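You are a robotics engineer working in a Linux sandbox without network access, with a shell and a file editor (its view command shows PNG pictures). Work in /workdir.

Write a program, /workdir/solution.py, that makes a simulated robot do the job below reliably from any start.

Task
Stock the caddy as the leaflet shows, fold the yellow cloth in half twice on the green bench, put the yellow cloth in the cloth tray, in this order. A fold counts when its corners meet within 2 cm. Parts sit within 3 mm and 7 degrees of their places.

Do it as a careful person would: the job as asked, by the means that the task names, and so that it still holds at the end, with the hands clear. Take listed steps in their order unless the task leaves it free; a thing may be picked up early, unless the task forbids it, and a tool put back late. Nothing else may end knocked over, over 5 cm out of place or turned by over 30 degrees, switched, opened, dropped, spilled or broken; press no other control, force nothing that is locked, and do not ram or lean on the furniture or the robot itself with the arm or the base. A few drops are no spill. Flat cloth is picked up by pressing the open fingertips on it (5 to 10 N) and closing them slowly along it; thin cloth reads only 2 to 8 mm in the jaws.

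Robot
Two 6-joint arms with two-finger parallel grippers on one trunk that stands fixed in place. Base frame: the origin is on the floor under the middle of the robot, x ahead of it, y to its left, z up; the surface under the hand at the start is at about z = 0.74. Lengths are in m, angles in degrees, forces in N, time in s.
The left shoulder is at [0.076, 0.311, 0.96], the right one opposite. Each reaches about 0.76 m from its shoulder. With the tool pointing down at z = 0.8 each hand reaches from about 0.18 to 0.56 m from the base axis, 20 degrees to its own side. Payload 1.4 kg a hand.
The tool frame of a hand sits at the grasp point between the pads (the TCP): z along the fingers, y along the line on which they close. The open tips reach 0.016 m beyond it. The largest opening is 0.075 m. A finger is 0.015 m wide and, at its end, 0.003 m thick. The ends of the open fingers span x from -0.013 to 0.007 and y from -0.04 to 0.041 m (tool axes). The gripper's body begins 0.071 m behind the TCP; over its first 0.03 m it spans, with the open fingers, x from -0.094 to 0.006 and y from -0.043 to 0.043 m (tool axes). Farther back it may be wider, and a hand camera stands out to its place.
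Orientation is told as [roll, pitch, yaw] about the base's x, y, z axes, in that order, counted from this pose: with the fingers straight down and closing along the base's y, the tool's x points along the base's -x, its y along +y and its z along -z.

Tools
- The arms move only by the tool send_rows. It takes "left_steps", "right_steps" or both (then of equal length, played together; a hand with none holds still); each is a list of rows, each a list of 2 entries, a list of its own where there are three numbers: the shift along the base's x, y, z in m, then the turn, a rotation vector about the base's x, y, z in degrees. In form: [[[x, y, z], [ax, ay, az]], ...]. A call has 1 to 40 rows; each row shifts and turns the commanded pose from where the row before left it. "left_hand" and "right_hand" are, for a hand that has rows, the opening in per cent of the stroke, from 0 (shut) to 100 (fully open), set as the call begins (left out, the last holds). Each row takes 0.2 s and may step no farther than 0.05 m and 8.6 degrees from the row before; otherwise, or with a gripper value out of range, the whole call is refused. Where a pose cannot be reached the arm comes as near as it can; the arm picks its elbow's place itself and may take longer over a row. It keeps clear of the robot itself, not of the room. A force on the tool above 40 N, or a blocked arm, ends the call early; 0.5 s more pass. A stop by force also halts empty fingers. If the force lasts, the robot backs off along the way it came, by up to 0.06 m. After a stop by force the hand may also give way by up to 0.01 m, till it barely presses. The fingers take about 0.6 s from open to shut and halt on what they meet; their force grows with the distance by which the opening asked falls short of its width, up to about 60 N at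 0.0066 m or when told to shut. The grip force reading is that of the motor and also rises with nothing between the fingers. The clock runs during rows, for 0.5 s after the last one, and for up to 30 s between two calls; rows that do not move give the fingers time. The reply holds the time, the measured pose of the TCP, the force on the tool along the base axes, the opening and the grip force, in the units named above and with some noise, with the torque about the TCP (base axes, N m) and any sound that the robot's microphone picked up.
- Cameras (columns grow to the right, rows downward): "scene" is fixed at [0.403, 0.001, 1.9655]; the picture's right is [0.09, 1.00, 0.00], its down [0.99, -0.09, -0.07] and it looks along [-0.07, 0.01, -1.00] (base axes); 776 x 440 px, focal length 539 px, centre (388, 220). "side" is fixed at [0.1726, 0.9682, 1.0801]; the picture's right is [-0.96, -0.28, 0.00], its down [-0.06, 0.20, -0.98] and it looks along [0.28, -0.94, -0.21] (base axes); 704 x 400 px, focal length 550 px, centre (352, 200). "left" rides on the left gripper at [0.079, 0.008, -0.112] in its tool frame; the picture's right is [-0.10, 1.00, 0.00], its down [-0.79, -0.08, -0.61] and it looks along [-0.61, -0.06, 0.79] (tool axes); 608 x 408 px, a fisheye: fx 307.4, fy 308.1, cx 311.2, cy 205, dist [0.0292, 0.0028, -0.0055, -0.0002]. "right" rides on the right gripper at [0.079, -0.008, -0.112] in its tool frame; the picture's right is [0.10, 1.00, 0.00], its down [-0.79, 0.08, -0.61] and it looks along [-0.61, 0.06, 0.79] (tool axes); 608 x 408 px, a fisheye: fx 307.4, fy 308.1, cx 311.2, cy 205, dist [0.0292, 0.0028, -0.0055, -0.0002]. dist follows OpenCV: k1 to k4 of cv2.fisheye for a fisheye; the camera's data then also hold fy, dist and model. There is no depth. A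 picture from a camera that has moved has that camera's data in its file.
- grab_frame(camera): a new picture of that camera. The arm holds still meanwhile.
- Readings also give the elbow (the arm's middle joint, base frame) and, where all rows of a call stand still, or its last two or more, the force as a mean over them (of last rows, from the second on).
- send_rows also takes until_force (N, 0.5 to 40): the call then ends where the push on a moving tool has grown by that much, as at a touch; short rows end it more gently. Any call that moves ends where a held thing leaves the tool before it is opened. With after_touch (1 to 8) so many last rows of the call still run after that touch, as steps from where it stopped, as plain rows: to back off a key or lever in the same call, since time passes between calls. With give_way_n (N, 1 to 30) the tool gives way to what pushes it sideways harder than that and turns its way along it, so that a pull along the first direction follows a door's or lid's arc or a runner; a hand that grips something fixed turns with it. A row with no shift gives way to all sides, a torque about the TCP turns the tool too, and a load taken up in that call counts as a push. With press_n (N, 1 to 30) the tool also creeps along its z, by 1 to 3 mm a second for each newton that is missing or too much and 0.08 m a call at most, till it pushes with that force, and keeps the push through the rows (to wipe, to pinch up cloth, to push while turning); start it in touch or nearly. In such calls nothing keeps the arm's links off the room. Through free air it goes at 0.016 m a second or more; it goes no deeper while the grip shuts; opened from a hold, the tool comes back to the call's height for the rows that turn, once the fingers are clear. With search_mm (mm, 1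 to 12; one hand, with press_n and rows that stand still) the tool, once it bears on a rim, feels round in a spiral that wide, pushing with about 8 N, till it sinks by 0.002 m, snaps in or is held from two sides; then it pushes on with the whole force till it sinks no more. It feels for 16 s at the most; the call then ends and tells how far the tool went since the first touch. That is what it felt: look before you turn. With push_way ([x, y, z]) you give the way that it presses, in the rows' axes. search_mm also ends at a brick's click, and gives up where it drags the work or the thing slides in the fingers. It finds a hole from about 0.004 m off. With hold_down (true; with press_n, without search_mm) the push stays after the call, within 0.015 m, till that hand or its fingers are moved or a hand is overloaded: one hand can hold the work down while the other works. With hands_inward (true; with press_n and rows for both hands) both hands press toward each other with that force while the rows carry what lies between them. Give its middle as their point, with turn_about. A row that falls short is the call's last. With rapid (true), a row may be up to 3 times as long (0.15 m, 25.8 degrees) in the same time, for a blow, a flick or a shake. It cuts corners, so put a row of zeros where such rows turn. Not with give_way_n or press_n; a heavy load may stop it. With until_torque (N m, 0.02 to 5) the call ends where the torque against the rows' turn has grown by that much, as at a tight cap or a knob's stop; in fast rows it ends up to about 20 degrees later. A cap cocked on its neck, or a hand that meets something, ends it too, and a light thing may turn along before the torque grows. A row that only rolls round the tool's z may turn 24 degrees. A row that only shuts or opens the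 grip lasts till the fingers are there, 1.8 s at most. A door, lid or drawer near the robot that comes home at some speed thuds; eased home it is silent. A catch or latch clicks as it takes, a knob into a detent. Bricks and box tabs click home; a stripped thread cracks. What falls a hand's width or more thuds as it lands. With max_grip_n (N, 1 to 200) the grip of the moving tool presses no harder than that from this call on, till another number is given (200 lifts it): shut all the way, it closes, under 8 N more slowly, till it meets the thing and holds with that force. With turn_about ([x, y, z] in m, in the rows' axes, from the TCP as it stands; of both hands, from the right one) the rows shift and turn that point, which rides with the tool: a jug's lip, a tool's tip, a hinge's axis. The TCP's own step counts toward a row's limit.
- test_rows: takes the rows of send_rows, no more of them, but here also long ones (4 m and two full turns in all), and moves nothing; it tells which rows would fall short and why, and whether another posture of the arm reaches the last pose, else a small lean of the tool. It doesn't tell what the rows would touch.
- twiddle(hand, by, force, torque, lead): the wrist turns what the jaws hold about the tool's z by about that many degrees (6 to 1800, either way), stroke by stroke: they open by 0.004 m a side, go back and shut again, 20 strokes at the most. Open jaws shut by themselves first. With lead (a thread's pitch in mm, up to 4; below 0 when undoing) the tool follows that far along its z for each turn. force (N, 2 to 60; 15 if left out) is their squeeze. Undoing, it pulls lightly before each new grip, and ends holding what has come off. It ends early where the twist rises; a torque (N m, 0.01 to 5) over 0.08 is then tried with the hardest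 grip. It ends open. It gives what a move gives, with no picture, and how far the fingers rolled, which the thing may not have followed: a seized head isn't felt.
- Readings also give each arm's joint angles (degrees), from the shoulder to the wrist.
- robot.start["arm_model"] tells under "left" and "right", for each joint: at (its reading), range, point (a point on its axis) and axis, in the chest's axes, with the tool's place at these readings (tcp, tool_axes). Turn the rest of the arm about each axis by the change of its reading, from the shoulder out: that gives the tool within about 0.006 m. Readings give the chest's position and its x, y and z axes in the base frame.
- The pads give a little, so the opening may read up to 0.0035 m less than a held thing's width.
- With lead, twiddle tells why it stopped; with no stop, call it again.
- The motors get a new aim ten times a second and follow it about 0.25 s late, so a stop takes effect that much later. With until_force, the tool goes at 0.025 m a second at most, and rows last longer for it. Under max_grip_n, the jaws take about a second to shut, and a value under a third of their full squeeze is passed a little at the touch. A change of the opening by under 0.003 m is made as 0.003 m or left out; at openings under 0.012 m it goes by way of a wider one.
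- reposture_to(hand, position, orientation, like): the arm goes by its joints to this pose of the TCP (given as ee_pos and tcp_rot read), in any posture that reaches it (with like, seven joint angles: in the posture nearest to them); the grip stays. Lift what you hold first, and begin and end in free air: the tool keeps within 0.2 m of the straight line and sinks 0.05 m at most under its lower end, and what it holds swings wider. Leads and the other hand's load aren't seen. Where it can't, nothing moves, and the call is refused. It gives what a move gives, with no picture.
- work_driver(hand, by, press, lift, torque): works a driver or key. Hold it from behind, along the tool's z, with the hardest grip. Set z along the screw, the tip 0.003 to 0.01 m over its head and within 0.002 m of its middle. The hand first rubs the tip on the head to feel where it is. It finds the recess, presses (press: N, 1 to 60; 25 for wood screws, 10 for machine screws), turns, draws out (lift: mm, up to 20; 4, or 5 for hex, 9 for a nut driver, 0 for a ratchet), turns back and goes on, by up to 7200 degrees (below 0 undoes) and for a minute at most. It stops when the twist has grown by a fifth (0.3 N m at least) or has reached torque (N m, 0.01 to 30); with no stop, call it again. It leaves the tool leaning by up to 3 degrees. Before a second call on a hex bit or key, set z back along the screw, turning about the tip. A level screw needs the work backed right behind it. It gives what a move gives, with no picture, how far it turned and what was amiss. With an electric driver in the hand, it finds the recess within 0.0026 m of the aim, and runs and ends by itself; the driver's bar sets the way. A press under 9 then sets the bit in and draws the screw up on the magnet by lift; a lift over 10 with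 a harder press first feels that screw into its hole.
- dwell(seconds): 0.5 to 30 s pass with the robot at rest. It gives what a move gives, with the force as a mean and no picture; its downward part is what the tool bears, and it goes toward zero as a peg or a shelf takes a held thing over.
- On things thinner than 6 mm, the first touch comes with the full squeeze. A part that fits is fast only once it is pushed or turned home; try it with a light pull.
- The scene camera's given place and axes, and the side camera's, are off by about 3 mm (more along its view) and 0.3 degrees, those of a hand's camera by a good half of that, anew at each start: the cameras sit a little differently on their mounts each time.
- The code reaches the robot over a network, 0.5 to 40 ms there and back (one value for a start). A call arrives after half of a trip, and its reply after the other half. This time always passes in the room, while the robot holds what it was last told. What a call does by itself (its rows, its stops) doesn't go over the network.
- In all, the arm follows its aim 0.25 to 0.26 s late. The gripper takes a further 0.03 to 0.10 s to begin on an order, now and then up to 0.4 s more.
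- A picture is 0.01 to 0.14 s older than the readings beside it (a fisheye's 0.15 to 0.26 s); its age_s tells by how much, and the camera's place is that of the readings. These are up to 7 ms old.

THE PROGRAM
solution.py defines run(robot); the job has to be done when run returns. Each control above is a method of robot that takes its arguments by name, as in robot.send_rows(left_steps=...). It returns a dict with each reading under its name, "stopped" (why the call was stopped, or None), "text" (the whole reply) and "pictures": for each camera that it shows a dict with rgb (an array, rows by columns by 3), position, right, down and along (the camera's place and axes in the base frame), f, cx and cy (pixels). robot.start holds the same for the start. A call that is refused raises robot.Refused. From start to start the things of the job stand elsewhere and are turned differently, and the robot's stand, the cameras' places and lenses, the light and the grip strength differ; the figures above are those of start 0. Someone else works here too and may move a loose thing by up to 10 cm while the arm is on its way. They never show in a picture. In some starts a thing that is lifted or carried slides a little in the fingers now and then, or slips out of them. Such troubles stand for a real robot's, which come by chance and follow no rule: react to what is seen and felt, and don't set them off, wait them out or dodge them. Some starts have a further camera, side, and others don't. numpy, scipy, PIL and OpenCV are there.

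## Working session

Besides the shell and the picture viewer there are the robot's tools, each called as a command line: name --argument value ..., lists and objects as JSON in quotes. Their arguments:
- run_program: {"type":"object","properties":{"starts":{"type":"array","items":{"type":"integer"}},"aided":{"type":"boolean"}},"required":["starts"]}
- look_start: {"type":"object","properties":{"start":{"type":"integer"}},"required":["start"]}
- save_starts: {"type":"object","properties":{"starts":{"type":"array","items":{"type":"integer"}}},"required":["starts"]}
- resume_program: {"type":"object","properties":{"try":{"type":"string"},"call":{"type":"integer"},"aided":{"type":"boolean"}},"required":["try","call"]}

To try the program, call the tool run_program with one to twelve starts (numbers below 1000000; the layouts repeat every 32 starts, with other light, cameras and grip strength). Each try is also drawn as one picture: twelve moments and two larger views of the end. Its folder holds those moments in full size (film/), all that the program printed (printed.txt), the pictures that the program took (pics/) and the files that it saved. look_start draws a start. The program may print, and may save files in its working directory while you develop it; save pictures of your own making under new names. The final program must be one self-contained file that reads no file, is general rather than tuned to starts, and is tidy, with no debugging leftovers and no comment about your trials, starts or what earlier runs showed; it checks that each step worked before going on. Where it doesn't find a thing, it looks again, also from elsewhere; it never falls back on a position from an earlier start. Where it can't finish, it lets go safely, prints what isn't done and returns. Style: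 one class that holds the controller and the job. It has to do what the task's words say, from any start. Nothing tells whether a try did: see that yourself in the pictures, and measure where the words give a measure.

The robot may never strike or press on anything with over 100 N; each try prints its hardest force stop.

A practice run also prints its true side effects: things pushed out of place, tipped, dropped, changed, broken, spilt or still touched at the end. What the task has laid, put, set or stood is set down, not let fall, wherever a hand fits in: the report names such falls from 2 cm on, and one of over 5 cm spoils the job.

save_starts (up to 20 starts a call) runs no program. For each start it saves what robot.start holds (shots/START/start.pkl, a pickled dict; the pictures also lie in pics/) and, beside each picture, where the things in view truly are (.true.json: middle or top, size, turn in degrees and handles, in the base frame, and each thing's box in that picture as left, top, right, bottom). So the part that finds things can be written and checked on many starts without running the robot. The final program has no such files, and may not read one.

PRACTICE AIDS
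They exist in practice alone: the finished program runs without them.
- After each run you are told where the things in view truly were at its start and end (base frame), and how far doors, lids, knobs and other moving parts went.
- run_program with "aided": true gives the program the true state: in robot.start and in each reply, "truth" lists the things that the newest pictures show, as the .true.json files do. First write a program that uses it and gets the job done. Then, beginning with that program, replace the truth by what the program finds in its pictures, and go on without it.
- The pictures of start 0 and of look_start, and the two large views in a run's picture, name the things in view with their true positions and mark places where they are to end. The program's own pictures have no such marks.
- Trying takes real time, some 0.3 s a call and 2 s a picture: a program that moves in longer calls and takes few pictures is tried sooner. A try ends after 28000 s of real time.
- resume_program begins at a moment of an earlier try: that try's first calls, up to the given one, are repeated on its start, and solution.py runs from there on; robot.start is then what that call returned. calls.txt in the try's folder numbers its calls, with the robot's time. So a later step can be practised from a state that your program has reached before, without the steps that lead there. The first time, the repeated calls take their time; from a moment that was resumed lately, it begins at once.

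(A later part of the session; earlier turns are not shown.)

```bash
cd /workdir; cat src/c_core.py
```

```text
# ---------------------------------------------------------------- the job

# Standard deviations of an arm's errors: joint offsets, play, sag for each m of lever,
# what wanders with the posture, and the twist of the camera on its mount.
ARM_DOUBT = np.array([[1.6 * DEG] * 6, [0.15 * DEG] * 5 + [0.4 * DEG], [0.01 * DEG] + [2.5 * DEG] * 2 + [6 * DEG] * 3,
                      [0.2 * DEG] * 6, [1.5 * MM] * 3 + [0.2 * DEG] * 3])
USUAL_PLAY = np.array([0.25, 0.1, 0.15, 0.15, 0.2, 0.3]) * DEG
SCENE_DOUBT = np.array([3 * MM, 3 * MM, 6 * MM] + [0.3 * DEG] * 3)
HAND_WEIGHT_AT = np.array([-0.035, 0.0, -0.1])
SHEET = 0.296
ABOUT = pose(rotation=rot_z(np.pi))
TIP = np.array([0.006, 0.0, FINGER_TIP])
P = dict(w=(0.045, 0.04, 0.05), gap=(0.008, -0.007, 0.008), t=(0.002, 0, 0.006), steps=(0, 0, 0), f=(7, 7, 7), stretch=0.003,
         low=(0.01, 0.014, 0.012), d=(-0.003, -0.006), roll=(15, 30), off=(0.05, 0.07), rel=(0.03, 0.03, 0.03),
         sweep=((0.045, 0.015, 0), (0.055, 0.015, 0), (0, 0.01, 0)), g=7.5, iron=0, high=0.07)
STILL = [[0.0] * 3] * 2
# Grasps as (the fingers' tilt against the item's axis in degrees, how far the TCP stays off that axis in mm).
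UPRIGHT_GRASPS = [(tilt, 0) for tilt in (10, 0, 16, 22, 28, 32, 36, 40, 44, 48, 54)]
LYING_GRASPS = [(tilt, back) for back in (2, 6, 10, 14) for tilt in (58, 64, -50, -56, 90, -90)]


class Job:
    """Moves the arms, keeps track of the things, and does the steps of the job.

    A step that goes wrong raises RuntimeError; the loop round it looks again and tries anew.
    """

    def __init__(self, robot):
        self.robot = robot
        sizes = {"scene": 6, **dict.fromkeys(HANDS, ARM_DOUBT.size), **dict.fromkeys(KINDS, 6), "cloth": 12}
        ends = np.cumsum(list(sizes.values()))
        self.slot = {name: slice(end - size, end) for (name, size), end in zip(sizes.items(), ends)}
        self.errors = np.zeros(ends[-1])
        self.doubt = np.diag(np.r_[SCENE_DOUBT, ARM_DOUBT.ravel(), ARM_DOUBT.ravel(), np.zeros(6 * len(KINDS) + 12)] ** 2)
        pictures = robot.start["pictures"]
        self.scene_pose = camera_pose(pictures["scene"])
        self.tone = dict.fromkeys(("scene", *HANDS), np.array([-0.2, -0.18, 4.6], np.float32))
        self.arms, self.things, self.leaflet, self.view, self.overview = {}, {}, None, None, None
        for hand in HANDS:
            tool = read_tool(robot.start, hand)
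            q = inverse(hand, tool)
            self.arms[hand] = Bag(q=q, aim=tool, way=np.zeros(6), slack=np.zeros(6), opening=STROKE,
                                  mount=inv(tool) @ camera_pose(pictures[hand]))
            self.errors[self.slot[hand]].reshape(5, 6)[1] = USUAL_PLAY
            self.note_joints(hand, q)

    # ---- where things are

    def link_error(self, hand, errors, slack, lever):
        offset, play, sag, wander, _ = errors[self.slot[hand]].reshape(5, 6)
        return offset - play * slack + sag * lever + wander

    def joints(self, hand, errors=None):
        """The true joint angles of an arm."""
        arm = self.arms[hand]
        return arm.q + self.link_error(hand, self.errors if errors is None else errors, arm.slack, arm.lever)

    def frame(self, name, errors=None):
        """The true pose of a hand's tool or of a thing; None is the base."""
        errors = self.errors if errors is None else errors
        if name is None:
            return np.eye(4)
        if name in HANDS:
            return forward(name, self.joints(name, errors))
        thing = self.things[name]
        return self.frame(thing.parent, errors) @ thing.local @ nudge(errors[self.slot[name]])

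    def eye(self, camera, errors=None):
        errors = self.errors if errors is None else errors
        mounted = self.scene_pose if camera == "scene" else self.frame(camera, errors) @ self.arms[camera].mount
        return mounted @ nudge(errors[self.slot[camera]][-6:])

    def sensitivity(self, function, *names):
        """How the pose that function makes of the errors twists with each one that bears on the names."""
        columns, names = set(), list(names)
        for name in filter(None, names):
            columns.update(range(len(self.errors))[self.slot[name]])
            names += [self.things[name].parent] if name in self.things else []
        now, matrix = function(self.errors), np.zeros((6, len(self.errors)))
        for column in columns:
            step = inv(now) @ function(self.errors + 1e-6 * (np.arange(len(self.errors)) == column))
            matrix[:, column] = step[[0, 1, 2, 2, 0, 1], [3, 3, 3, 1, 2, 0]] / 1e-6
        return matrix

    def enter(self, name, parent, frame, doubt):
        """Starts afresh on a thing that is at about this pose."""
        slot = self.slot[name]
        self.things[name] = Bag(parent=parent, local=inv(self.frame(parent)) @ frame)
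        self.errors[slot] = self.doubt[slot] = self.doubt[:, slot] = 0
        self.doubt[slot, slot] = doubt

    def attach(self, name, parent):
        """From now on the thing rides with a hand or the caddy, or with None stands on the bench."""
        def local(errors):
            return inv(self.frame(parent, errors)) @ self.frame(name, errors)

        change = np.eye(len(self.errors))
        change[self.slot[name]] = self.sensitivity(local, name, parent)
        self.things[name] = Bag(parent=parent, local=local(self.errors))
        self.errors[self.slot[name]] = 0
        self.doubt = change @ self.doubt @ change.T

    def loosen(self, name, doubt):
        self.doubt[self.slot[name], self.slot[name]] += doubt

    def bodies(self, *but):
        return [(KINDS[name], self.frame(name)) for name in self.things if name not in but]

    def children(self, parent):
        return [name for name, thing in self.things.items() if thing.parent == parent]

    # ---- looking

    def measure(self, camera, name, extra=None):
        """Fits a thing to the newest picture and, if that convinces, learns from it.

        extra is further doubt about the thing's pose, which is kept only if the fit convinces.
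        """
        def relative(errors):
            return inv(self.eye(camera, errors)) @ self.frame(name, errors)

        kind, view, frame = KINDS[name], self.view, self.frame(name)
        view.pose = self.eye(camera)
        sight = apply(inv(frame), view.pose[:3, 3]) - kind.middle
        if norm(project(view, apply(frame, kind.middle)) - view.centre) > 420 or camera in HANDS and norm(sight) > 0.42:
            return None
        extra = np.zeros((6, 6)) if extra is None else extra
        matrix = self.sensitivity(relative, camera, name)
        blur = 0.3 * norm(sight) / view.focal[0]
        flaw = np.diag([blur ** 2] * 3 + [(blur / kind.reach) ** 2] * 3)
        flaw[:3, :3] += np.outer(sight, sight) * (blur / kind.reach) ** 2 * 4
        prior = matrix @ self.doubt @ matrix.T + extra + flaw
        fit = register(view, kind, frame, prior, self.bodies(name))
        if convincing(fit) and fit.surprise < 6:
            self.loosen(name, extra)
            gain = self.doubt @ matrix.T @ inv(prior)
            linear = relative(self.errors) @ nudge(fit.twist)
            self.errors += gain @ fit.twist
            self.errors += gain @ (difference(relative(self.errors), linear) - flaw @ inv(prior) @ fit.twist)
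            self.doubt -= gain @ (prior - fit.covariance) @ gain.T
            self.doubt = (self.doubt + self.doubt.T) / 2
            view.seen[name], view.pose = fit, self.eye(camera)
        return fit

    def look(self, camera):
        """Takes a picture and measures the known things in it. Gives the names of those seen."""
        picture = self.robot.grab_frame(camera=camera)["pictures"][camera]
        if camera in HANDS:
            self.note_joints(camera, inverse(camera, camera_pose(picture) @ inv(self.arms[camera].mount)))
        view = self.view = view_of(picture, self.tone[camera])
        self.tone[camera], view.pose, view.seen, view.camera = view.tone, self.eye(camera), {}, camera
        hulls = [self.leaflet] if camera == "scene" and self.leaflet is not None else []
        for hand, arm in self.arms.items():
            if hand == camera:
                view.shade = 0.8
                own = hand_hulls(arm.gap)
                hulls += [apply(self.frame(hand), hull) for hull in own[:1] + own[len(HAND_BOXES):]]
            else:
                hulls += arm_hulls(hand, self.joints(hand), arm.gap)
        mask_out(view, hulls)
        for name in KINDS:
            if name in self.things and self.things[name].parent in HANDS:
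                self.measure_held(camera, name)
            elif name in self.things and (name != "tray" or camera == "scene"):
                self.measure(camera, name, resting_doubt(self.frame(name), 0.25 * MM, 0.1 * DEG, tipping=0))
        return set(view.seen)

    def measure_held(self, camera, name):
        """Measures a thing in the fingers, allowing for ever larger slides until a fit convinces."""
        if camera != self.things[name].parent:
            return
        closing = self.frame(name)[:3, :3].T @ self.frame(camera)[:3, 1]
        grip = apply(inv(self.frame(name)), self.frame(camera)[:3, 3])
        pivoting = np.r_[np.cross(grip, closing), closing]
        for slide, swing in ((0.5 * MM, 0.7 * DEG), (4 * MM, 4 * DEG), (8 * MM, 10 * DEG)):
            extra = np.diag(np.square([0.3 * slide] * 2 + [slide] + [0.2 * swing] * 3))
            self.measure(camera, name, extra + np.outer(pivoting, pivoting) * swing ** 2)
            if name in self.view.seen:
                return

    def find(self, name, within=None, lying=False, better_than=0.0):
        """Searches the newest picture for a thing on the bench: everywhere, or within a distance of its last place."""
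        step = (8 if name in ("caddy", "tray") else 5) * MM
        if within is not None:
            places = apply(self.frame(name), KINDS[name].middle)[:2] + lattice(*[np.arange(-within, within, step)] * 2)
        else:
            places = lattice(np.arange(0.18, 0.82, step), np.arange(-0.78 if name == "tray" else -0.2, 0.75, step))
        if self.leaflet is not None:
            behind = unit(self.leaflet[2] - self.leaflet[0])[:2]
            places = places[(places - self.leaflet[0, :2]) @ behind < -0.01]
        fit = detect(self.view, KINDS[name], places, self.bodies(name, *self.children(name)), lying)
        if fit is None or fit.quality < better_than:
            return False
        yaw = 0 if KINDS[name].round and not lying else 5 * DEG
        self.enter(name, None, fit.pose, resting_doubt(fit.pose, 10 * MM, yaw))
        self.measure(self.view.camera, name)
        return True

    # ---- moving

    def note_joints(self, hand, q, turned_at=None):
        """Takes in a new reading of the motors; turned_at is where each one last set out in its present way."""
        arm, wander = self.arms[hand], self.slot[hand].start + 18 + np.arange(6)
        play = np.maximum(self.errors[self.slot[hand]][6:12], 0.1 * DEG)
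        since, slack = turned_at or (arm.q, arm.slack)
        kept = np.exp(-norm(q - arm.q) / (30 * DEG))
        self.errors[wander] *= kept
        self.doubt[wander] *= kept
        self.doubt[:, wander] *= kept
        self.doubt[wander, wander] += (1 - kept ** 2) * ARM_DOUBT[3] ** 2 + (0.05 * DEG) ** 2
        arm.q, arm.slack = q, np.clip(slack + (q - since) / play, -1, 1)
        arm.lever = -levers(hand, q, HAND_WEIGHT_AT)[:, 2]
        arm.gap = getattr(arm, "gap", STROKE)

    def note_reply(self, reply, turned_at=None):
        for hand, arm in self.arms.items():
            self.note_joints(hand, inverse(hand, read_tool(reply, hand)), (turned_at or {}).get(hand))
            arm.gap, arm.force = reply[hand + "_finger_gap"], np.array(reply[hand + "_ft_force"])

    def take_aim(self, hand):
        """Makes the commanded pose, which is unknown at first and after a stop, the present one."""
        arm = self.arms[hand]
        arm.aim = forward(hand, arm.q)
        angles = Rotation.from_matrix(arm.aim[:3, :3] @ FINGERS_DOWN).as_euler("xyz", degrees=True)
        try:
            self.note_reply(self.robot.reposture_to(hand=hand, position=arm.aim[:3, 3].tolist(), orientation=angles.tolist()))
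        except self.robot.Refused:
            pass

    def send(self, rows, turned_at=None, **options):
        """Plays rows, given for each hand. A call that ends early is a setback."""
        for first in range(0, len(next(iter(rows.values()))), 40):
            reply = self.robot.send_rows(**{hand + "_steps": steps[first:first + 40] for hand, steps in rows.items()},
                                         **options)
            trouble = reply["stopped"] or next((line for line in reply["text"].split("\n") if "out of reach" in line), None)
            if trouble:
                self.note_reply(reply)
                for hand in rows:
                    self.take_aim(hand)
                raise RuntimeError(trouble)
        self.note_reply(reply, turned_at)

    def follow(self, paths, pace=0.04, push=None, pushing=False, settle=1, **options):
        """Moves the hands together through equally many true joint angles, by at most pace in a row.

        The commands lead the joints by their friction and play. push is a force, and the point
        in the tool's frame where it acts, that the hands are to bear on something at the end.
        """
        aims, turned_at = {}, {}
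        for hand, path in paths.items():
            arm, before = self.arms[hand], self.joints(hand)
            since, slack, aims[hand] = arm.q.copy(), arm.slack.copy(), [arm.aim]
            for q in path:
                way = np.clip(arm.way + (q - before) / (0.08 * DEG), -1, 1)
                motors = q - self.link_error(hand, self.errors, way, -levers(hand, q, HAND_WEIGHT_AT)[:, 2])
                turning = (way * arm.way < 0) & (q is not path[0])
                since[turning], slack[turning] = (before - q + motors)[turning], arm.way[turning]
                arm.way, before = way, q
                lead = JOINT_LAG * way
                if push is not None and (pushing or q is path[-1]):
                    lead = lead + levers(hand, q, push[1]) @ push[0] / JOINT_STIFFNESS
                aims[hand].append(forward(hand, motors + lead))
            arm.aim, turned_at[hand] = aims[hand][-1], (since, slack)
        rows = {hand: [] for hand in paths}
        for k in range(len(next(iter(paths.values())))):
            steps = {hand: row_between(aims[hand][k], aims[hand][k + 1]) for hand in paths}
            count = int(max(max(norm(shift) / pace, norm(spin) / 8) for shift, spin in steps.values())) + 1
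            for hand, step in steps.items():
                rows[hand] += [(step / count).tolist()] * count
        self.send({hand: steps + [STILL] * settle for hand, steps in rows.items()}, turned_at, **options)

    def move(self, goals, **options):
        """Moves the hands straight to true poses."""
        count = int(max(norm(goal[:3, 3] - self.frame(hand)[:3, 3]) for hand, goal in goals.items()) / 0.03) + 1
        self.follow({hand: straight(hand, self.frame(hand), goal, count) for hand, goal in goals.items()}, **options)

    def grip(self, openings, force=200, rows=2):
        for hand, opening in openings.items():
            self.arms[hand].opening = min(opening, STROKE)
        self.send({hand: [STILL] * rows for hand in openings}, max_grip_n=force,
                  **{hand + "_hand": 100 * self.arms[hand].opening / STROKE for hand in openings})

    def obstacles(self, *but):
        """Points on everything that stands on the bench."""
        points = [apply(self.frame(name), KINDS[name].points) for name, thing in self.things.items()
                  if name not in but and thing.parent not in HANDS]
        if self.leaflet is not None:
            points += [midpoints(low, high, 0.02) for low, high in
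                       zip(np.linspace(*self.leaflet[:2], 22), np.linspace(*self.leaflet[2:], 22))]
        return np.concatenate(points + [np.zeros((1, 3))])

    def room(self, hand, tool, obstacles):
        """The clearance of a hand, and of what it carries, at a pose."""
        near = obstacles[norm(obstacles - tool[:3, 3], axis=1) < 0.22]
        gaps = [hand_distance(apply(inv(tool), near), self.arms[hand].gap).min(initial=1),
                apply(tool, HAND_CORNERS)[:, 2].min() - TABLE]
        for name in self.children(hand):
            carried = tool @ inv(self.frame(hand)) @ self.frame(name)
            gaps += [distance(KINDS[name].shape, apply(inv(carried), near)).min(initial=1),
                     apply(carried, KINDS[name].points)[:, 2].min() - TABLE]
        return min(gaps)

    def way_to(self, hand, goal):
        """Joint angles up from here, across as low as is clear of the things, and down to the goal."""
        start, obstacles, best = self.frame(hand), self.obstacles(), None
        for height in np.arange(min(start[2, 3], goal[2, 3]), 1.06, 0.02):
            ends = [shifted(end, max(height - end[2, 3], 0) * UP) for end in (start, goal)]
            first, last = (inverse(hand, end) for end in ends)
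            across = np.linspace(first, last, int(abs(last - first).max() / (5 * DEG)) + 2)
            tools = [forward(hand, q) for q in across]
            spare = min(min(self.room(hand, tool, obstacles) - 0.022, body_margin(hand, tool) + 0.005) for tool in tools)
            if best is None or spare > best[0]:
                rise = straight(hand, start, ends[0]) if height > start[2, 3] else []
                descent = straight(hand, ends[1], goal) if height > goal[2, 3] else []
                best = spare, rise + list(across[1:]) + descent
            if spare > 0:
                break
        return best[1]

    def travel(self, goals):
        """Takes the hands to true poses over everything that stands in between."""
        paths = {hand: self.way_to(hand, goal) for hand, goal in goals.items()}
        count = max(len(path) for path in paths.values())
        self.follow({hand: path + [path[-1].copy() for _ in range(count - len(path))] for hand, path in paths.items()})

    def park(self, *hands):
        """Draws the hands back beside the shoulders: out of the scene camera's way, yet clear of the wall on the right."""
        headings = {"left": 80 * DEG, "right": -52 * DEG}
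        self.travel({hand: pose(SHOULDER[hand] + 0.23 * heading_vector(headings[hand]) + 0.02 * UP,
                                leaning(headings[hand], 10 * DEG)) for hand in hands})

    def peer(self, hand, place, side=0.0):
        """Looks at a place on the bench from above, with the fingers just beyond it and out of the way."""
        toward = place - SHOULDER[hand]
        tilt, short = (np.interp(norm(toward[:2]), (0.42, 0.62), span) for span in ((10 * DEG, 30 * DEG), (0.03, 0.12)))
        heading = bearing(toward) + side
        position = SHOULDER[hand] + np.clip(norm(toward[:2]) - short, 0.25, 0.55) * heading_vector(heading) - 0.04 * UP
        self.travel({hand: pose(position, leaning(heading, tilt))})
        return self.look(hand)
```

```bash
cd /workdir; cat src/b_vision.py
```

```text
# ---------------------------------------------------------------- pictures

# A tone is (log red/green, log blue/green, log brightness), each less that of the bench. A colour is
# a streak in the first two, from its pale end to its deep one, with a width and a range of brightness.
COLOURS = {
    "bench": ((0, 0), (0, 0), 0.07, -0.8, 0.35), "grey": ((0.2, 0.11), (0.25, 0.21), 0.07, -1.5, 1.3),
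    "white": ((0.2, 0.11), (0.23, 0.2), 0.1, 0.2, 1.5), "label": ((0.19, 0.07), (0.13, 0.31), 0.09, -0.8, 0.4),
    "black": ((0.07, 0.04), (0.25, 0.11), 0.17, -3, -0.65), "murky": ((0.02, -0.04), (0.42, -0.19), 0.12, -1.9, -0.6),
    "brown": ((0.35, -0.04), (0.74, -0.34), 0.13, -2, -0.45), "yellow": ((0.32, -0.42), (0.34, -0.9), 0.17, -1, 0.7),
    "orange": ((0.7, -0.28), (0.9, -1.0), 0.14, -0.9, 0.6), "red": ((0.72, -0.02), (1.27, -0.16), 0.15, -1.8, 0.1),
    "purple": ((0.16, 0.3), (0.54, 0.81), 0.11, -1.6, -0.3), "blue": ((-0.06, 0.45), (-0.38, 0.91), 0.17, -1.5, 0.4),
    "green": ((-0.22, -0.14), (-0.58, -0.39), 0.11, -1.2, 0.3),
}


def likeness(tones, colour, shade=0.0):
    """How well tones match a colour, from 0 to 1. shade is how much darker it may be than in the open."""
    pale, deep, width, darkest, brightest = COLOURS[colour]
    red, blue, light = tones[..., 0] - pale[0], tones[..., 1] - pale[1], tones[..., 2]
    dr, db = deep[0] - pale[0], deep[1] - pale[1]
    depth = np.clip((red * dr + blue * db) / (dr ** 2 + db ** 2 + 1e-9), 0, 1)
    aside = np.maximum(np.hypot(red - depth * dr, blue - depth * db) - width, 0)
    return np.exp(-((aside / 0.04) ** 2 + ((light - np.clip(light, darkest - shade, brightest)) / 0.15) ** 2) / 2)


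def camera_pose(picture):
    return pose(picture["position"], Rotation.from_matrix(
        np.array([picture["right"], picture["down"], picture["along"]]).T).as_matrix())


def view_of(picture, usual_tone):
    """A picture made ready for measuring. usual_tone stands in where little of the bench shows."""
    rgb = picture["rgb"].astype(np.float32)
    logs = np.log(cv2.GaussianBlur(rgb, (0, 0), 0.8) + 8)
    tones = np.dstack([logs[..., 0] - logs[..., 1], logs[..., 2] - logs[..., 1], logs.mean(2)])
    bench = (tones[..., 0] < -0.1) & (tones[..., 0] > -0.42) & (tones[..., 1] < 0.02) & (tones[..., 2] > 3.5)
    tone = np.median(tones[bench], 0) if bench.sum() > 4000 else usual_tone
    tones -= tone
    weight, light = (cv2.blur(cv2.blur(layer.astype(np.float32), (61, 61)), (61, 61))
                     for layer in (bench, bench * tones[..., 2]))
    tones[..., 2] -= light / (weight + 0.01)
    return Bag(image=cv2.GaussianBlur(np.log(rgb + 20), (0, 0), 0.6), tones=tones, tone=tone,
               clear=np.ones(bench.shape, np.uint8), pose=camera_pose(picture), shade=0.0,
               focal=np.array([picture["f"], picture.get("fy", picture["f"])]),
               centre=np.array([picture["cx"], picture["cy"]]),
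               fisheye=np.array(picture["dist"]) if picture.get("model") == "fisheye" else None)


def pixels(view, points):
    """Where points, given in the camera's axes, show in its picture."""
    if view.fisheye is None:
        return points[..., :2] / np.maximum(points[..., 2:], 1e-3) * view.focal + view.centre
    aside = np.maximum(np.hypot(points[..., 0], points[..., 1]), 1e-9)
    angle = np.minimum(np.arctan2(aside, points[..., 2]), 1.5)
    bent = angle * np.polyval([*view.fisheye[::-1], 1], angle ** 2)
    return points[..., :2] * (bent / aside)[..., None] * view.focal + view.centre


def project(view, points):
    return pixels(view, apply(inv(view.pose), points))


def sample(image, spots):
    """The image's values at pixel positions of any shape; zero outside it."""
    flat = spots.reshape(-1, 2).astype(np.float32)
    padded = np.resize(flat, (len(flat) // 1024 + 1, 1024, 2)) if len(flat) else np.zeros((1, 1024, 2), np.float32)
    values = cv2.remap(image, padded, None, cv2.INTER_LINEAR).reshape(-1, *image.shape[2:])
    return values[:len(flat)].reshape(spots.shape[:-1] + image.shape[2:])


def mask_out(view, hulls):
    """Marks the picture's rim and what lies behind convex pieces, given by their corners, as not clear."""
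    for corners in hulls:
        points = corners[:, None] + np.linspace(0, 1, 7)[:, None, None, None] * (corners - corners[:, None])
        points = apply(inv(view.pose), points.reshape(-1, 3))
        points = points[unit(points)[:, 2] > 0.3]
        if len(points):
            cv2.fillConvexPoly(view.clear, cv2.convexHull(pixels(view, points).astype(np.int32)), 0)
    if view.fisheye is not None:
        view.clear &= cv2.circle(np.zeros_like(view.clear), tuple(int(c) for c in view.centre), 340, 1, -1)
    view.clear = cv2.erode(view.clear, np.ones((9, 9), np.uint8), borderValue=0)


def colour_support(view, kind, points, normals, shifts=0, seen=True):
    """How well the colours agree with a kind whose skin lies at points, which may hold many placings."""
    spots = project(view, points) + shifts
    weights = np.maximum((unit(view.pose[:3, 3] - points) * normals).sum(-1) - 0.15, 0) * seen
    total = weights.sum(-1) + 1e-6
    weights = weights * sample(view.clear, spots)
    tones = sample(view.tones, spots)
    matches, shares = [], []
    for colour, band in kind.bands:
        area = weights[..., band].sum(-1)
        matches.append((weights[..., band] * likeness(tones[..., band, :], colour, view.shade)).sum(-1) / (area + 1e-6))
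        shares.append(np.minimum(area / total, 0.15) + 1e-6)
    logs = (np.log(np.array(matches) + 0.1) * shares).sum(0) / np.sum(shares, 0)
    return (np.exp(logs) - 0.1) * np.minimum(weights.sum(-1) / total / 0.3, 1)


def contrast(change):
    """The size of a change in the log image, counting colour more than brightness."""
    light = change.mean(-1, keepdims=True)
    return np.sqrt(light[..., 0] ** 2 + 3 * ((change - light) ** 2).sum(-1))


def firmness(slope):
    return slope ** 2 / (slope ** 2 + 0.04 ** 2)


def visible_edges(view, kind, frame, others):
    """The visible edge points in the kind's frame, their pixels, their normals there, and the share in view."""
    eye = view.pose[:3, 3]
    step = 4 * norm(eye - apply(frame, kind.middle)) / view.focal[0]
    points, directions = edges(kind.shape, apply(inv(frame), eye), max(step, kind.reach / 25))
    own = ~hidden(apply(frame, points), eye, [(kind, frame)])
    points, directions = points[own], directions[own]
    spots = project(view, apply(frame, points))
    along = unit(project(view, apply(frame, points + 1e-4 * directions)) - spots)
    keep = sample(view.clear, spots) > 0
    keep[keep] = ~hidden(apply(frame, points[keep]), eye, others)
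    return points[keep], spots[keep], along[keep, ::-1] * (-1, 1), keep.sum() / max(len(keep), 1)


def nearest_edges(offsets, slopes, expected, spread):
    """On each profile across an edge, the firm step nearest to where it is expected, and its weight."""
    peaks = (slopes[:, 1:-1] >= slopes[:, :-2]) & (slopes[:, 1:-1] > slopes[:, 2:])
    merit = peaks * firmness(slopes[:, 1:-1]) * np.exp(-0.5 * ((offsets[1:-1] - expected[:, None]) / spread) ** 2)
    row, best = np.arange(len(slopes)), merit.argmax(1)
    before, top, after = (slopes[row, best + k] for k in range(3))
    fine = np.clip(0.25 * (before - after) / np.minimum(before - 2 * top + after, -1e-9), -0.25, 0.25)
    return offsets[best + 1] + fine, merit[row, best]


def best_shift(view, kind, frame, spots, normals, radius):
    """The shift in the picture, within a radius, at which a kind's edges and colours agree best."""
    span = np.arange(-radius, radius + 0.1, max(1.0, radius / 24))
    shifts = lattice(span, span)
    shifts = shifts[norm(shifts, axis=1) <= radius, None]
    few = slice(None, None, len(spots) // 150 + 1)
    at, across = spots[few] + shifts, normals[few]
    support = firmness(contrast(sample(view.image, at + across) - sample(view.image, at - across)) / 2)
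    merit = (support * sample(view.clear, at)).mean(1) * (1 - 0.2 * (norm(shifts[:, 0], axis=1) / radius) ** 2)
    likely = np.argsort(-merit)[:150]
    colours = colour_support(view, kind, apply(frame, kind.points), kind.normals @ frame[:3, :3].T, shifts[likely])
    return shifts[likely[np.argmax(merit[likely] * (0.3 + colours))], 0]


def register(view, kind, frame, covariance, others):
    """Fits a kind's edges to the picture, starting from a pose with the covariance of its twist.

    Gives None if too little of it would show; else the twist found, its covariance, the share
    of the thing that is in view, and how well its edges and colours agree with the picture.
    """
    twist, information, offsets = np.zeros(6), inv(covariance), np.arange(-7, 7.1, 0.5)
    for stage, spread in enumerate((None, 2.5, 1.6, 1.0)):
        placed = frame @ nudge(twist)
        points, spots, normals, share = visible_edges(view, kind, placed, others)
        if len(points) < 10 or share < 0.15:
            return None
        moved = [project(view, apply(frame @ nudge(twist + step), points)) for step in 1e-5 * np.eye(6)]
        jacobian = np.stack([((there - spots) * normals).sum(1) / 1e-5 for there in moved], 1)
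        if stage == 0:
            radius = 3.5 * np.sqrt(np.percentile(((jacobian @ covariance) * jacobian).sum(1), 80))
            if radius > 3:
                shift = best_shift(view, kind, placed, spots, normals, min(radius, 60))
                weighted = jacobian.T / len(points)
                twist = np.linalg.solve(information + weighted @ jacobian, weighted @ (normals @ shift))
            continue
        line = spots[:, None] + np.arange(-7.5, 7.6, 0.5)[:, None] * normals[:, None]
        beside = normals[:, None, ::-1] * (-1, 1)
        profile = sum(sample(view.image, line + k * beside) for k in (-1.5, 0, 1.5)) / 3
        slopes, start = contrast(profile[:, 2:] - profile[:, :-2]), twist
        for _ in range(3):
            found, weights = nearest_edges(offsets, slopes, jacobian @ (twist - start), spread)
            weighted = jacobian.T * weights
            posterior = inv(information + weighted @ jacobian)
            twist = posterior @ weighted @ (found + jacobian @ start)
    placed = frame @ nudge(twist)
    points = apply(placed, kind.points)
    colours = colour_support(view, kind, points, kind.normals @ placed[:3, :3].T,
                             seen=~hidden(points, view.pose[:3, 3], others))
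    return Bag(twist=twist, covariance=posterior, pose=placed, share=share, edges=weights.mean(),
               quality=weights.mean() * np.sqrt(max(colours, 0)), surprise=np.sqrt(twist @ information @ twist))


def convincing(fit, least=0.33):
    return fit is not None and fit.edges > 0.42 and fit.quality > least


def resting(kind, lying):
    """A kind's poses on the bench about the vertical through its middle: upright, or on its side."""
    if not lying:
        yaws = [0] if kind.round else np.arange(0, 90 if kind is TRAY else 180, 7.5) * DEG
        return [pose(TABLE * UP, rot_z(yaw)) for yaw in yaws]
    return [pose((TABLE + kind.half[0]) * UP, rot_z(yaw) @ rot_y(np.pi / 2)) @ pose(-kind.middle[2] * UP)
            for yaw in np.arange(0, 360, 12) * DEG]


def resting_doubt(frame, shift, yaw, tipping=0.2 * DEG):
    """The covariance of the twist of a thing that rests on the bench, but only roughly at this pose."""
    axes = np.kron(np.eye(2), frame[:3, :3])
    return axes.T @ np.diag(np.square([shift, shift, 0.08 * tipping, tipping, tipping, yaw])) @ axes


def on_bench(view, points):
    """The share of the clear ones among points, along their last axis but one, that show bench or cloth."""
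    spots = project(view, points)
    clear, tones = sample(view.clear, spots), sample(view.tones, spots)
    return (clear * np.maximum(likeness(tones, "bench"), likeness(tones, "yellow"))).sum(-1) / (clear.sum(-1) + 1)


def detect(view, kind, places, others, lying=False):
    """The best convincing fit of a kind that rests on the bench near any of the places, or None."""
    large = kind in (CADDY, TRAY)
    offsets = np.c_[places, np.zeros(len(places))]
    radius = kind.reach if lying else norm(kind.half) if not kind.round else kind.half[0]
    ring = np.array([heading_vector(angle) for angle in np.arange(0, 360, 18) * DEG])
    surround = np.minimum(on_bench(view, offsets[:, None] + (radius + 10 * MM) * ring + TABLE * UP) / 0.55, 1)
    core = offsets[:, None] + 0.6 * kind.half.min() * ring[::4] + TABLE * UP
    core = core + UP * (kind.half[0] if lying else kind.middle[2] * np.linspace(0.5, 1.8, 5)[:, None])
    promising = (surround > 0.5) & (on_bench(view, core) < (0.3 if large else 0.7))
    offsets, surround = offsets[promising], surround[promising]
    few = np.random.default_rng(0).permutation(len(kind.points))[:50 if large else 140]
    sketch = Bag(bands=[(colour, band[few]) for colour, band in kind.bands])
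    frames, merits, fits = resting(kind, lying), [], []
    for frame in frames:
        merits.append(surround * colour_support(view, sketch, apply(frame, kind.points[few]) + offsets[:, None],
                                                kind.normals[few] @ frame[:3, :3].T))
        if not lying and not kind.round:
            margin = apply(frame, loop(kind.shape[0], 16 * MM, 0, kind.reach / 3)[0])
            merits[-1] *= 0.5 + 0.5 * on_bench(view, margin + offsets[:, None])
    merits = np.array(merits)
    for _ in range(6):
        if merits.size == 0 or merits.max() < 0.2:
            break
        which, where = np.unravel_index(merits.argmax(), merits.shape)
        merits[:, norm(offsets - offsets[where], axis=1) < 0.3 * kind.reach] = 0
        for spin in (0, 180) if kind is CADDY else (0,) if kind.round else (0, -15, 15, -30, 30):
            frame = pose(offsets[where], rot_z(spin * DEG)) @ frames[which]
            yaw = 0.01 * DEG if kind.round and not lying else 6 * DEG
            fit = register(view, kind, frame, resting_doubt(frame, 4 * MM, yaw), others)
            if convincing(fit, 0.47) and fit.share > 0.4 and not overlaps(kind, fit.pose, others):
                fits.append(fit)
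    return max(fits, key=lambda fit: fit.quality, default=None)


def overlaps(kind, frame, others):
    middle = apply(frame, kind.middle)
    return any((abs(apply(inv(there), middle)[:2]) < other.half + 0.4 * kind.half.min()).all()
               and abs(apply(inv(there), middle)[2]) < other.height + 0.04 for other, there in others)


def table_map(view, layer, height=TABLE, cell=CELL):
    """A layer of the picture laid out on a level plane, and the place of each of its cells."""
    xs, ys = np.arange(0.1, 1.1, cell), np.arange(-0.85, 0.85, cell)
    places = lattice(xs, ys, [height]).reshape(len(xs), len(ys), 3)
    return sample(layer.astype(np.float32), project(view, places)), places


def room_map(view, *colours):
    """A function that tells how far places lie within the part of the bench that shows these colours; outside, below 0."""
    layer, places = table_map(view, np.max([likeness(view.tones, colour) for colour in colours], 0) * view.clear)
    inside = cv2.medianBlur((layer > 0.15).astype(np.uint8), 5)
    depth = CELL * (cv2.distanceTransform(inside, cv2.DIST_L2, 5) - cv2.distanceTransform(1 - inside, cv2.DIST_L2, 5))
    return lambda points: sample(depth, (points[..., 1::-1] - places[0, 0, 1::-1]) / CELL)


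def largest_patch(mask):
    count, labels, stats, _ = cv2.connectedComponentsWithStats(mask.astype(np.uint8))
    return labels == 1 + stats[1:, cv2.CC_STAT_AREA].argmax() if count > 1 else np.zeros(mask.shape, bool)


def find_leaflet(view, others):
    """The four corners of the leaflet that leans back behind the work, foot first, or None."""
    paper, places = table_map(view, likeness(view.tones, "white") * view.clear)
    bench = largest_patch(table_map(view, likeness(view.tones, "bench"))[0] > 0.5).astype(np.uint8)
    cv2.fillConvexPoly(bench, cv2.convexHull(cv2.findNonZero(bench)), 1)
    paper = (paper > 0.3) & (places[..., 0] > 0.56) & (bench > 0)
    for kind, frame in others:
        paper &= (abs(apply(inv(frame), places)[..., :2]) > kind.half + 0.012).any(-1)
    paper = largest_patch(cv2.morphologyEx(paper.astype(np.uint8), cv2.MORPH_CLOSE, np.ones((5, 5), np.uint8)))
    if paper.sum() < 300:
        return None
    hull = cv2.approxPolyDP(cv2.convexHull(places[paper][:, :2].astype(np.float32)), 0.008, True)[:, 0]
    sides = [(a, b) for a, b in zip(hull, np.roll(hull, -1, 0)) if a[1] - b[1] > max(1.7 * abs(a[0] - b[0]), 0.12)]
    if not sides:
        return None
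    foot = np.c_[np.array(min(sides, key=lambda side: side[0][0] + side[1][0])), [TABLE] * 2]
    return np.r_[foot, foot + 0.125 * np.cross(UP, unit(foot[1] - foot[0])) + 0.265 * UP]


def cloth_patch(view):
    """The yellow cloth on the bench: its area, the points of its outline with their normals, and which are in clear view."""
    cell = CELL / 2
    yellow, places = table_map(view, likeness(view.tones, "yellow", view.shade), TABLE + MM, cell)
    clear = table_map(view, view.clear, TABLE + MM, cell)[0] > 0.99
    patch = cv2.morphologyEx(((yellow > 0.5) & clear).astype(np.uint8), cv2.MORPH_CLOSE, np.ones((3, 3), np.uint8))
    contours = cv2.findContours(patch, cv2.RETR_EXTERNAL, cv2.CHAIN_APPROX_NONE)[0]
    areas = np.array([cv2.contourArea(contour) * cell ** 2 for contour in contours])
    if areas.max(initial=0) < 0.001:
        return None
    kept = np.flatnonzero(areas > (0.5 if view.fisheye is None else 0.05) * areas.max())
    columns, rows = np.concatenate([contours[k][:, 0] for k in kept]).T
    free = cv2.erode(clear.astype(np.uint8), np.ones((5, 5), np.uint8))[rows, columns] > 0
    slopes = np.gradient(cv2.GaussianBlur(patch.astype(np.float32), (0, 0), 2))
    normals = -unit(np.c_[slopes[0][rows, columns], slopes[1][rows, columns], np.zeros(len(rows))])
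    return Bag(area=areas[kept].sum(), rim=places[rows, columns] + cell / 2 * normals, normals=normals, free=free)


def corners_of(patch):
    """The corners of the box round a patch of cloth, anticlockwise from the near right one."""
    box = np.c_[cv2.boxPoints(cv2.minAreaRect(patch.rim[:, :2].astype(np.float32))), [TABLE] * 4]
    return box[np.argsort([wrap(bearing(corner - box.mean(0))) for corner in box])]
```

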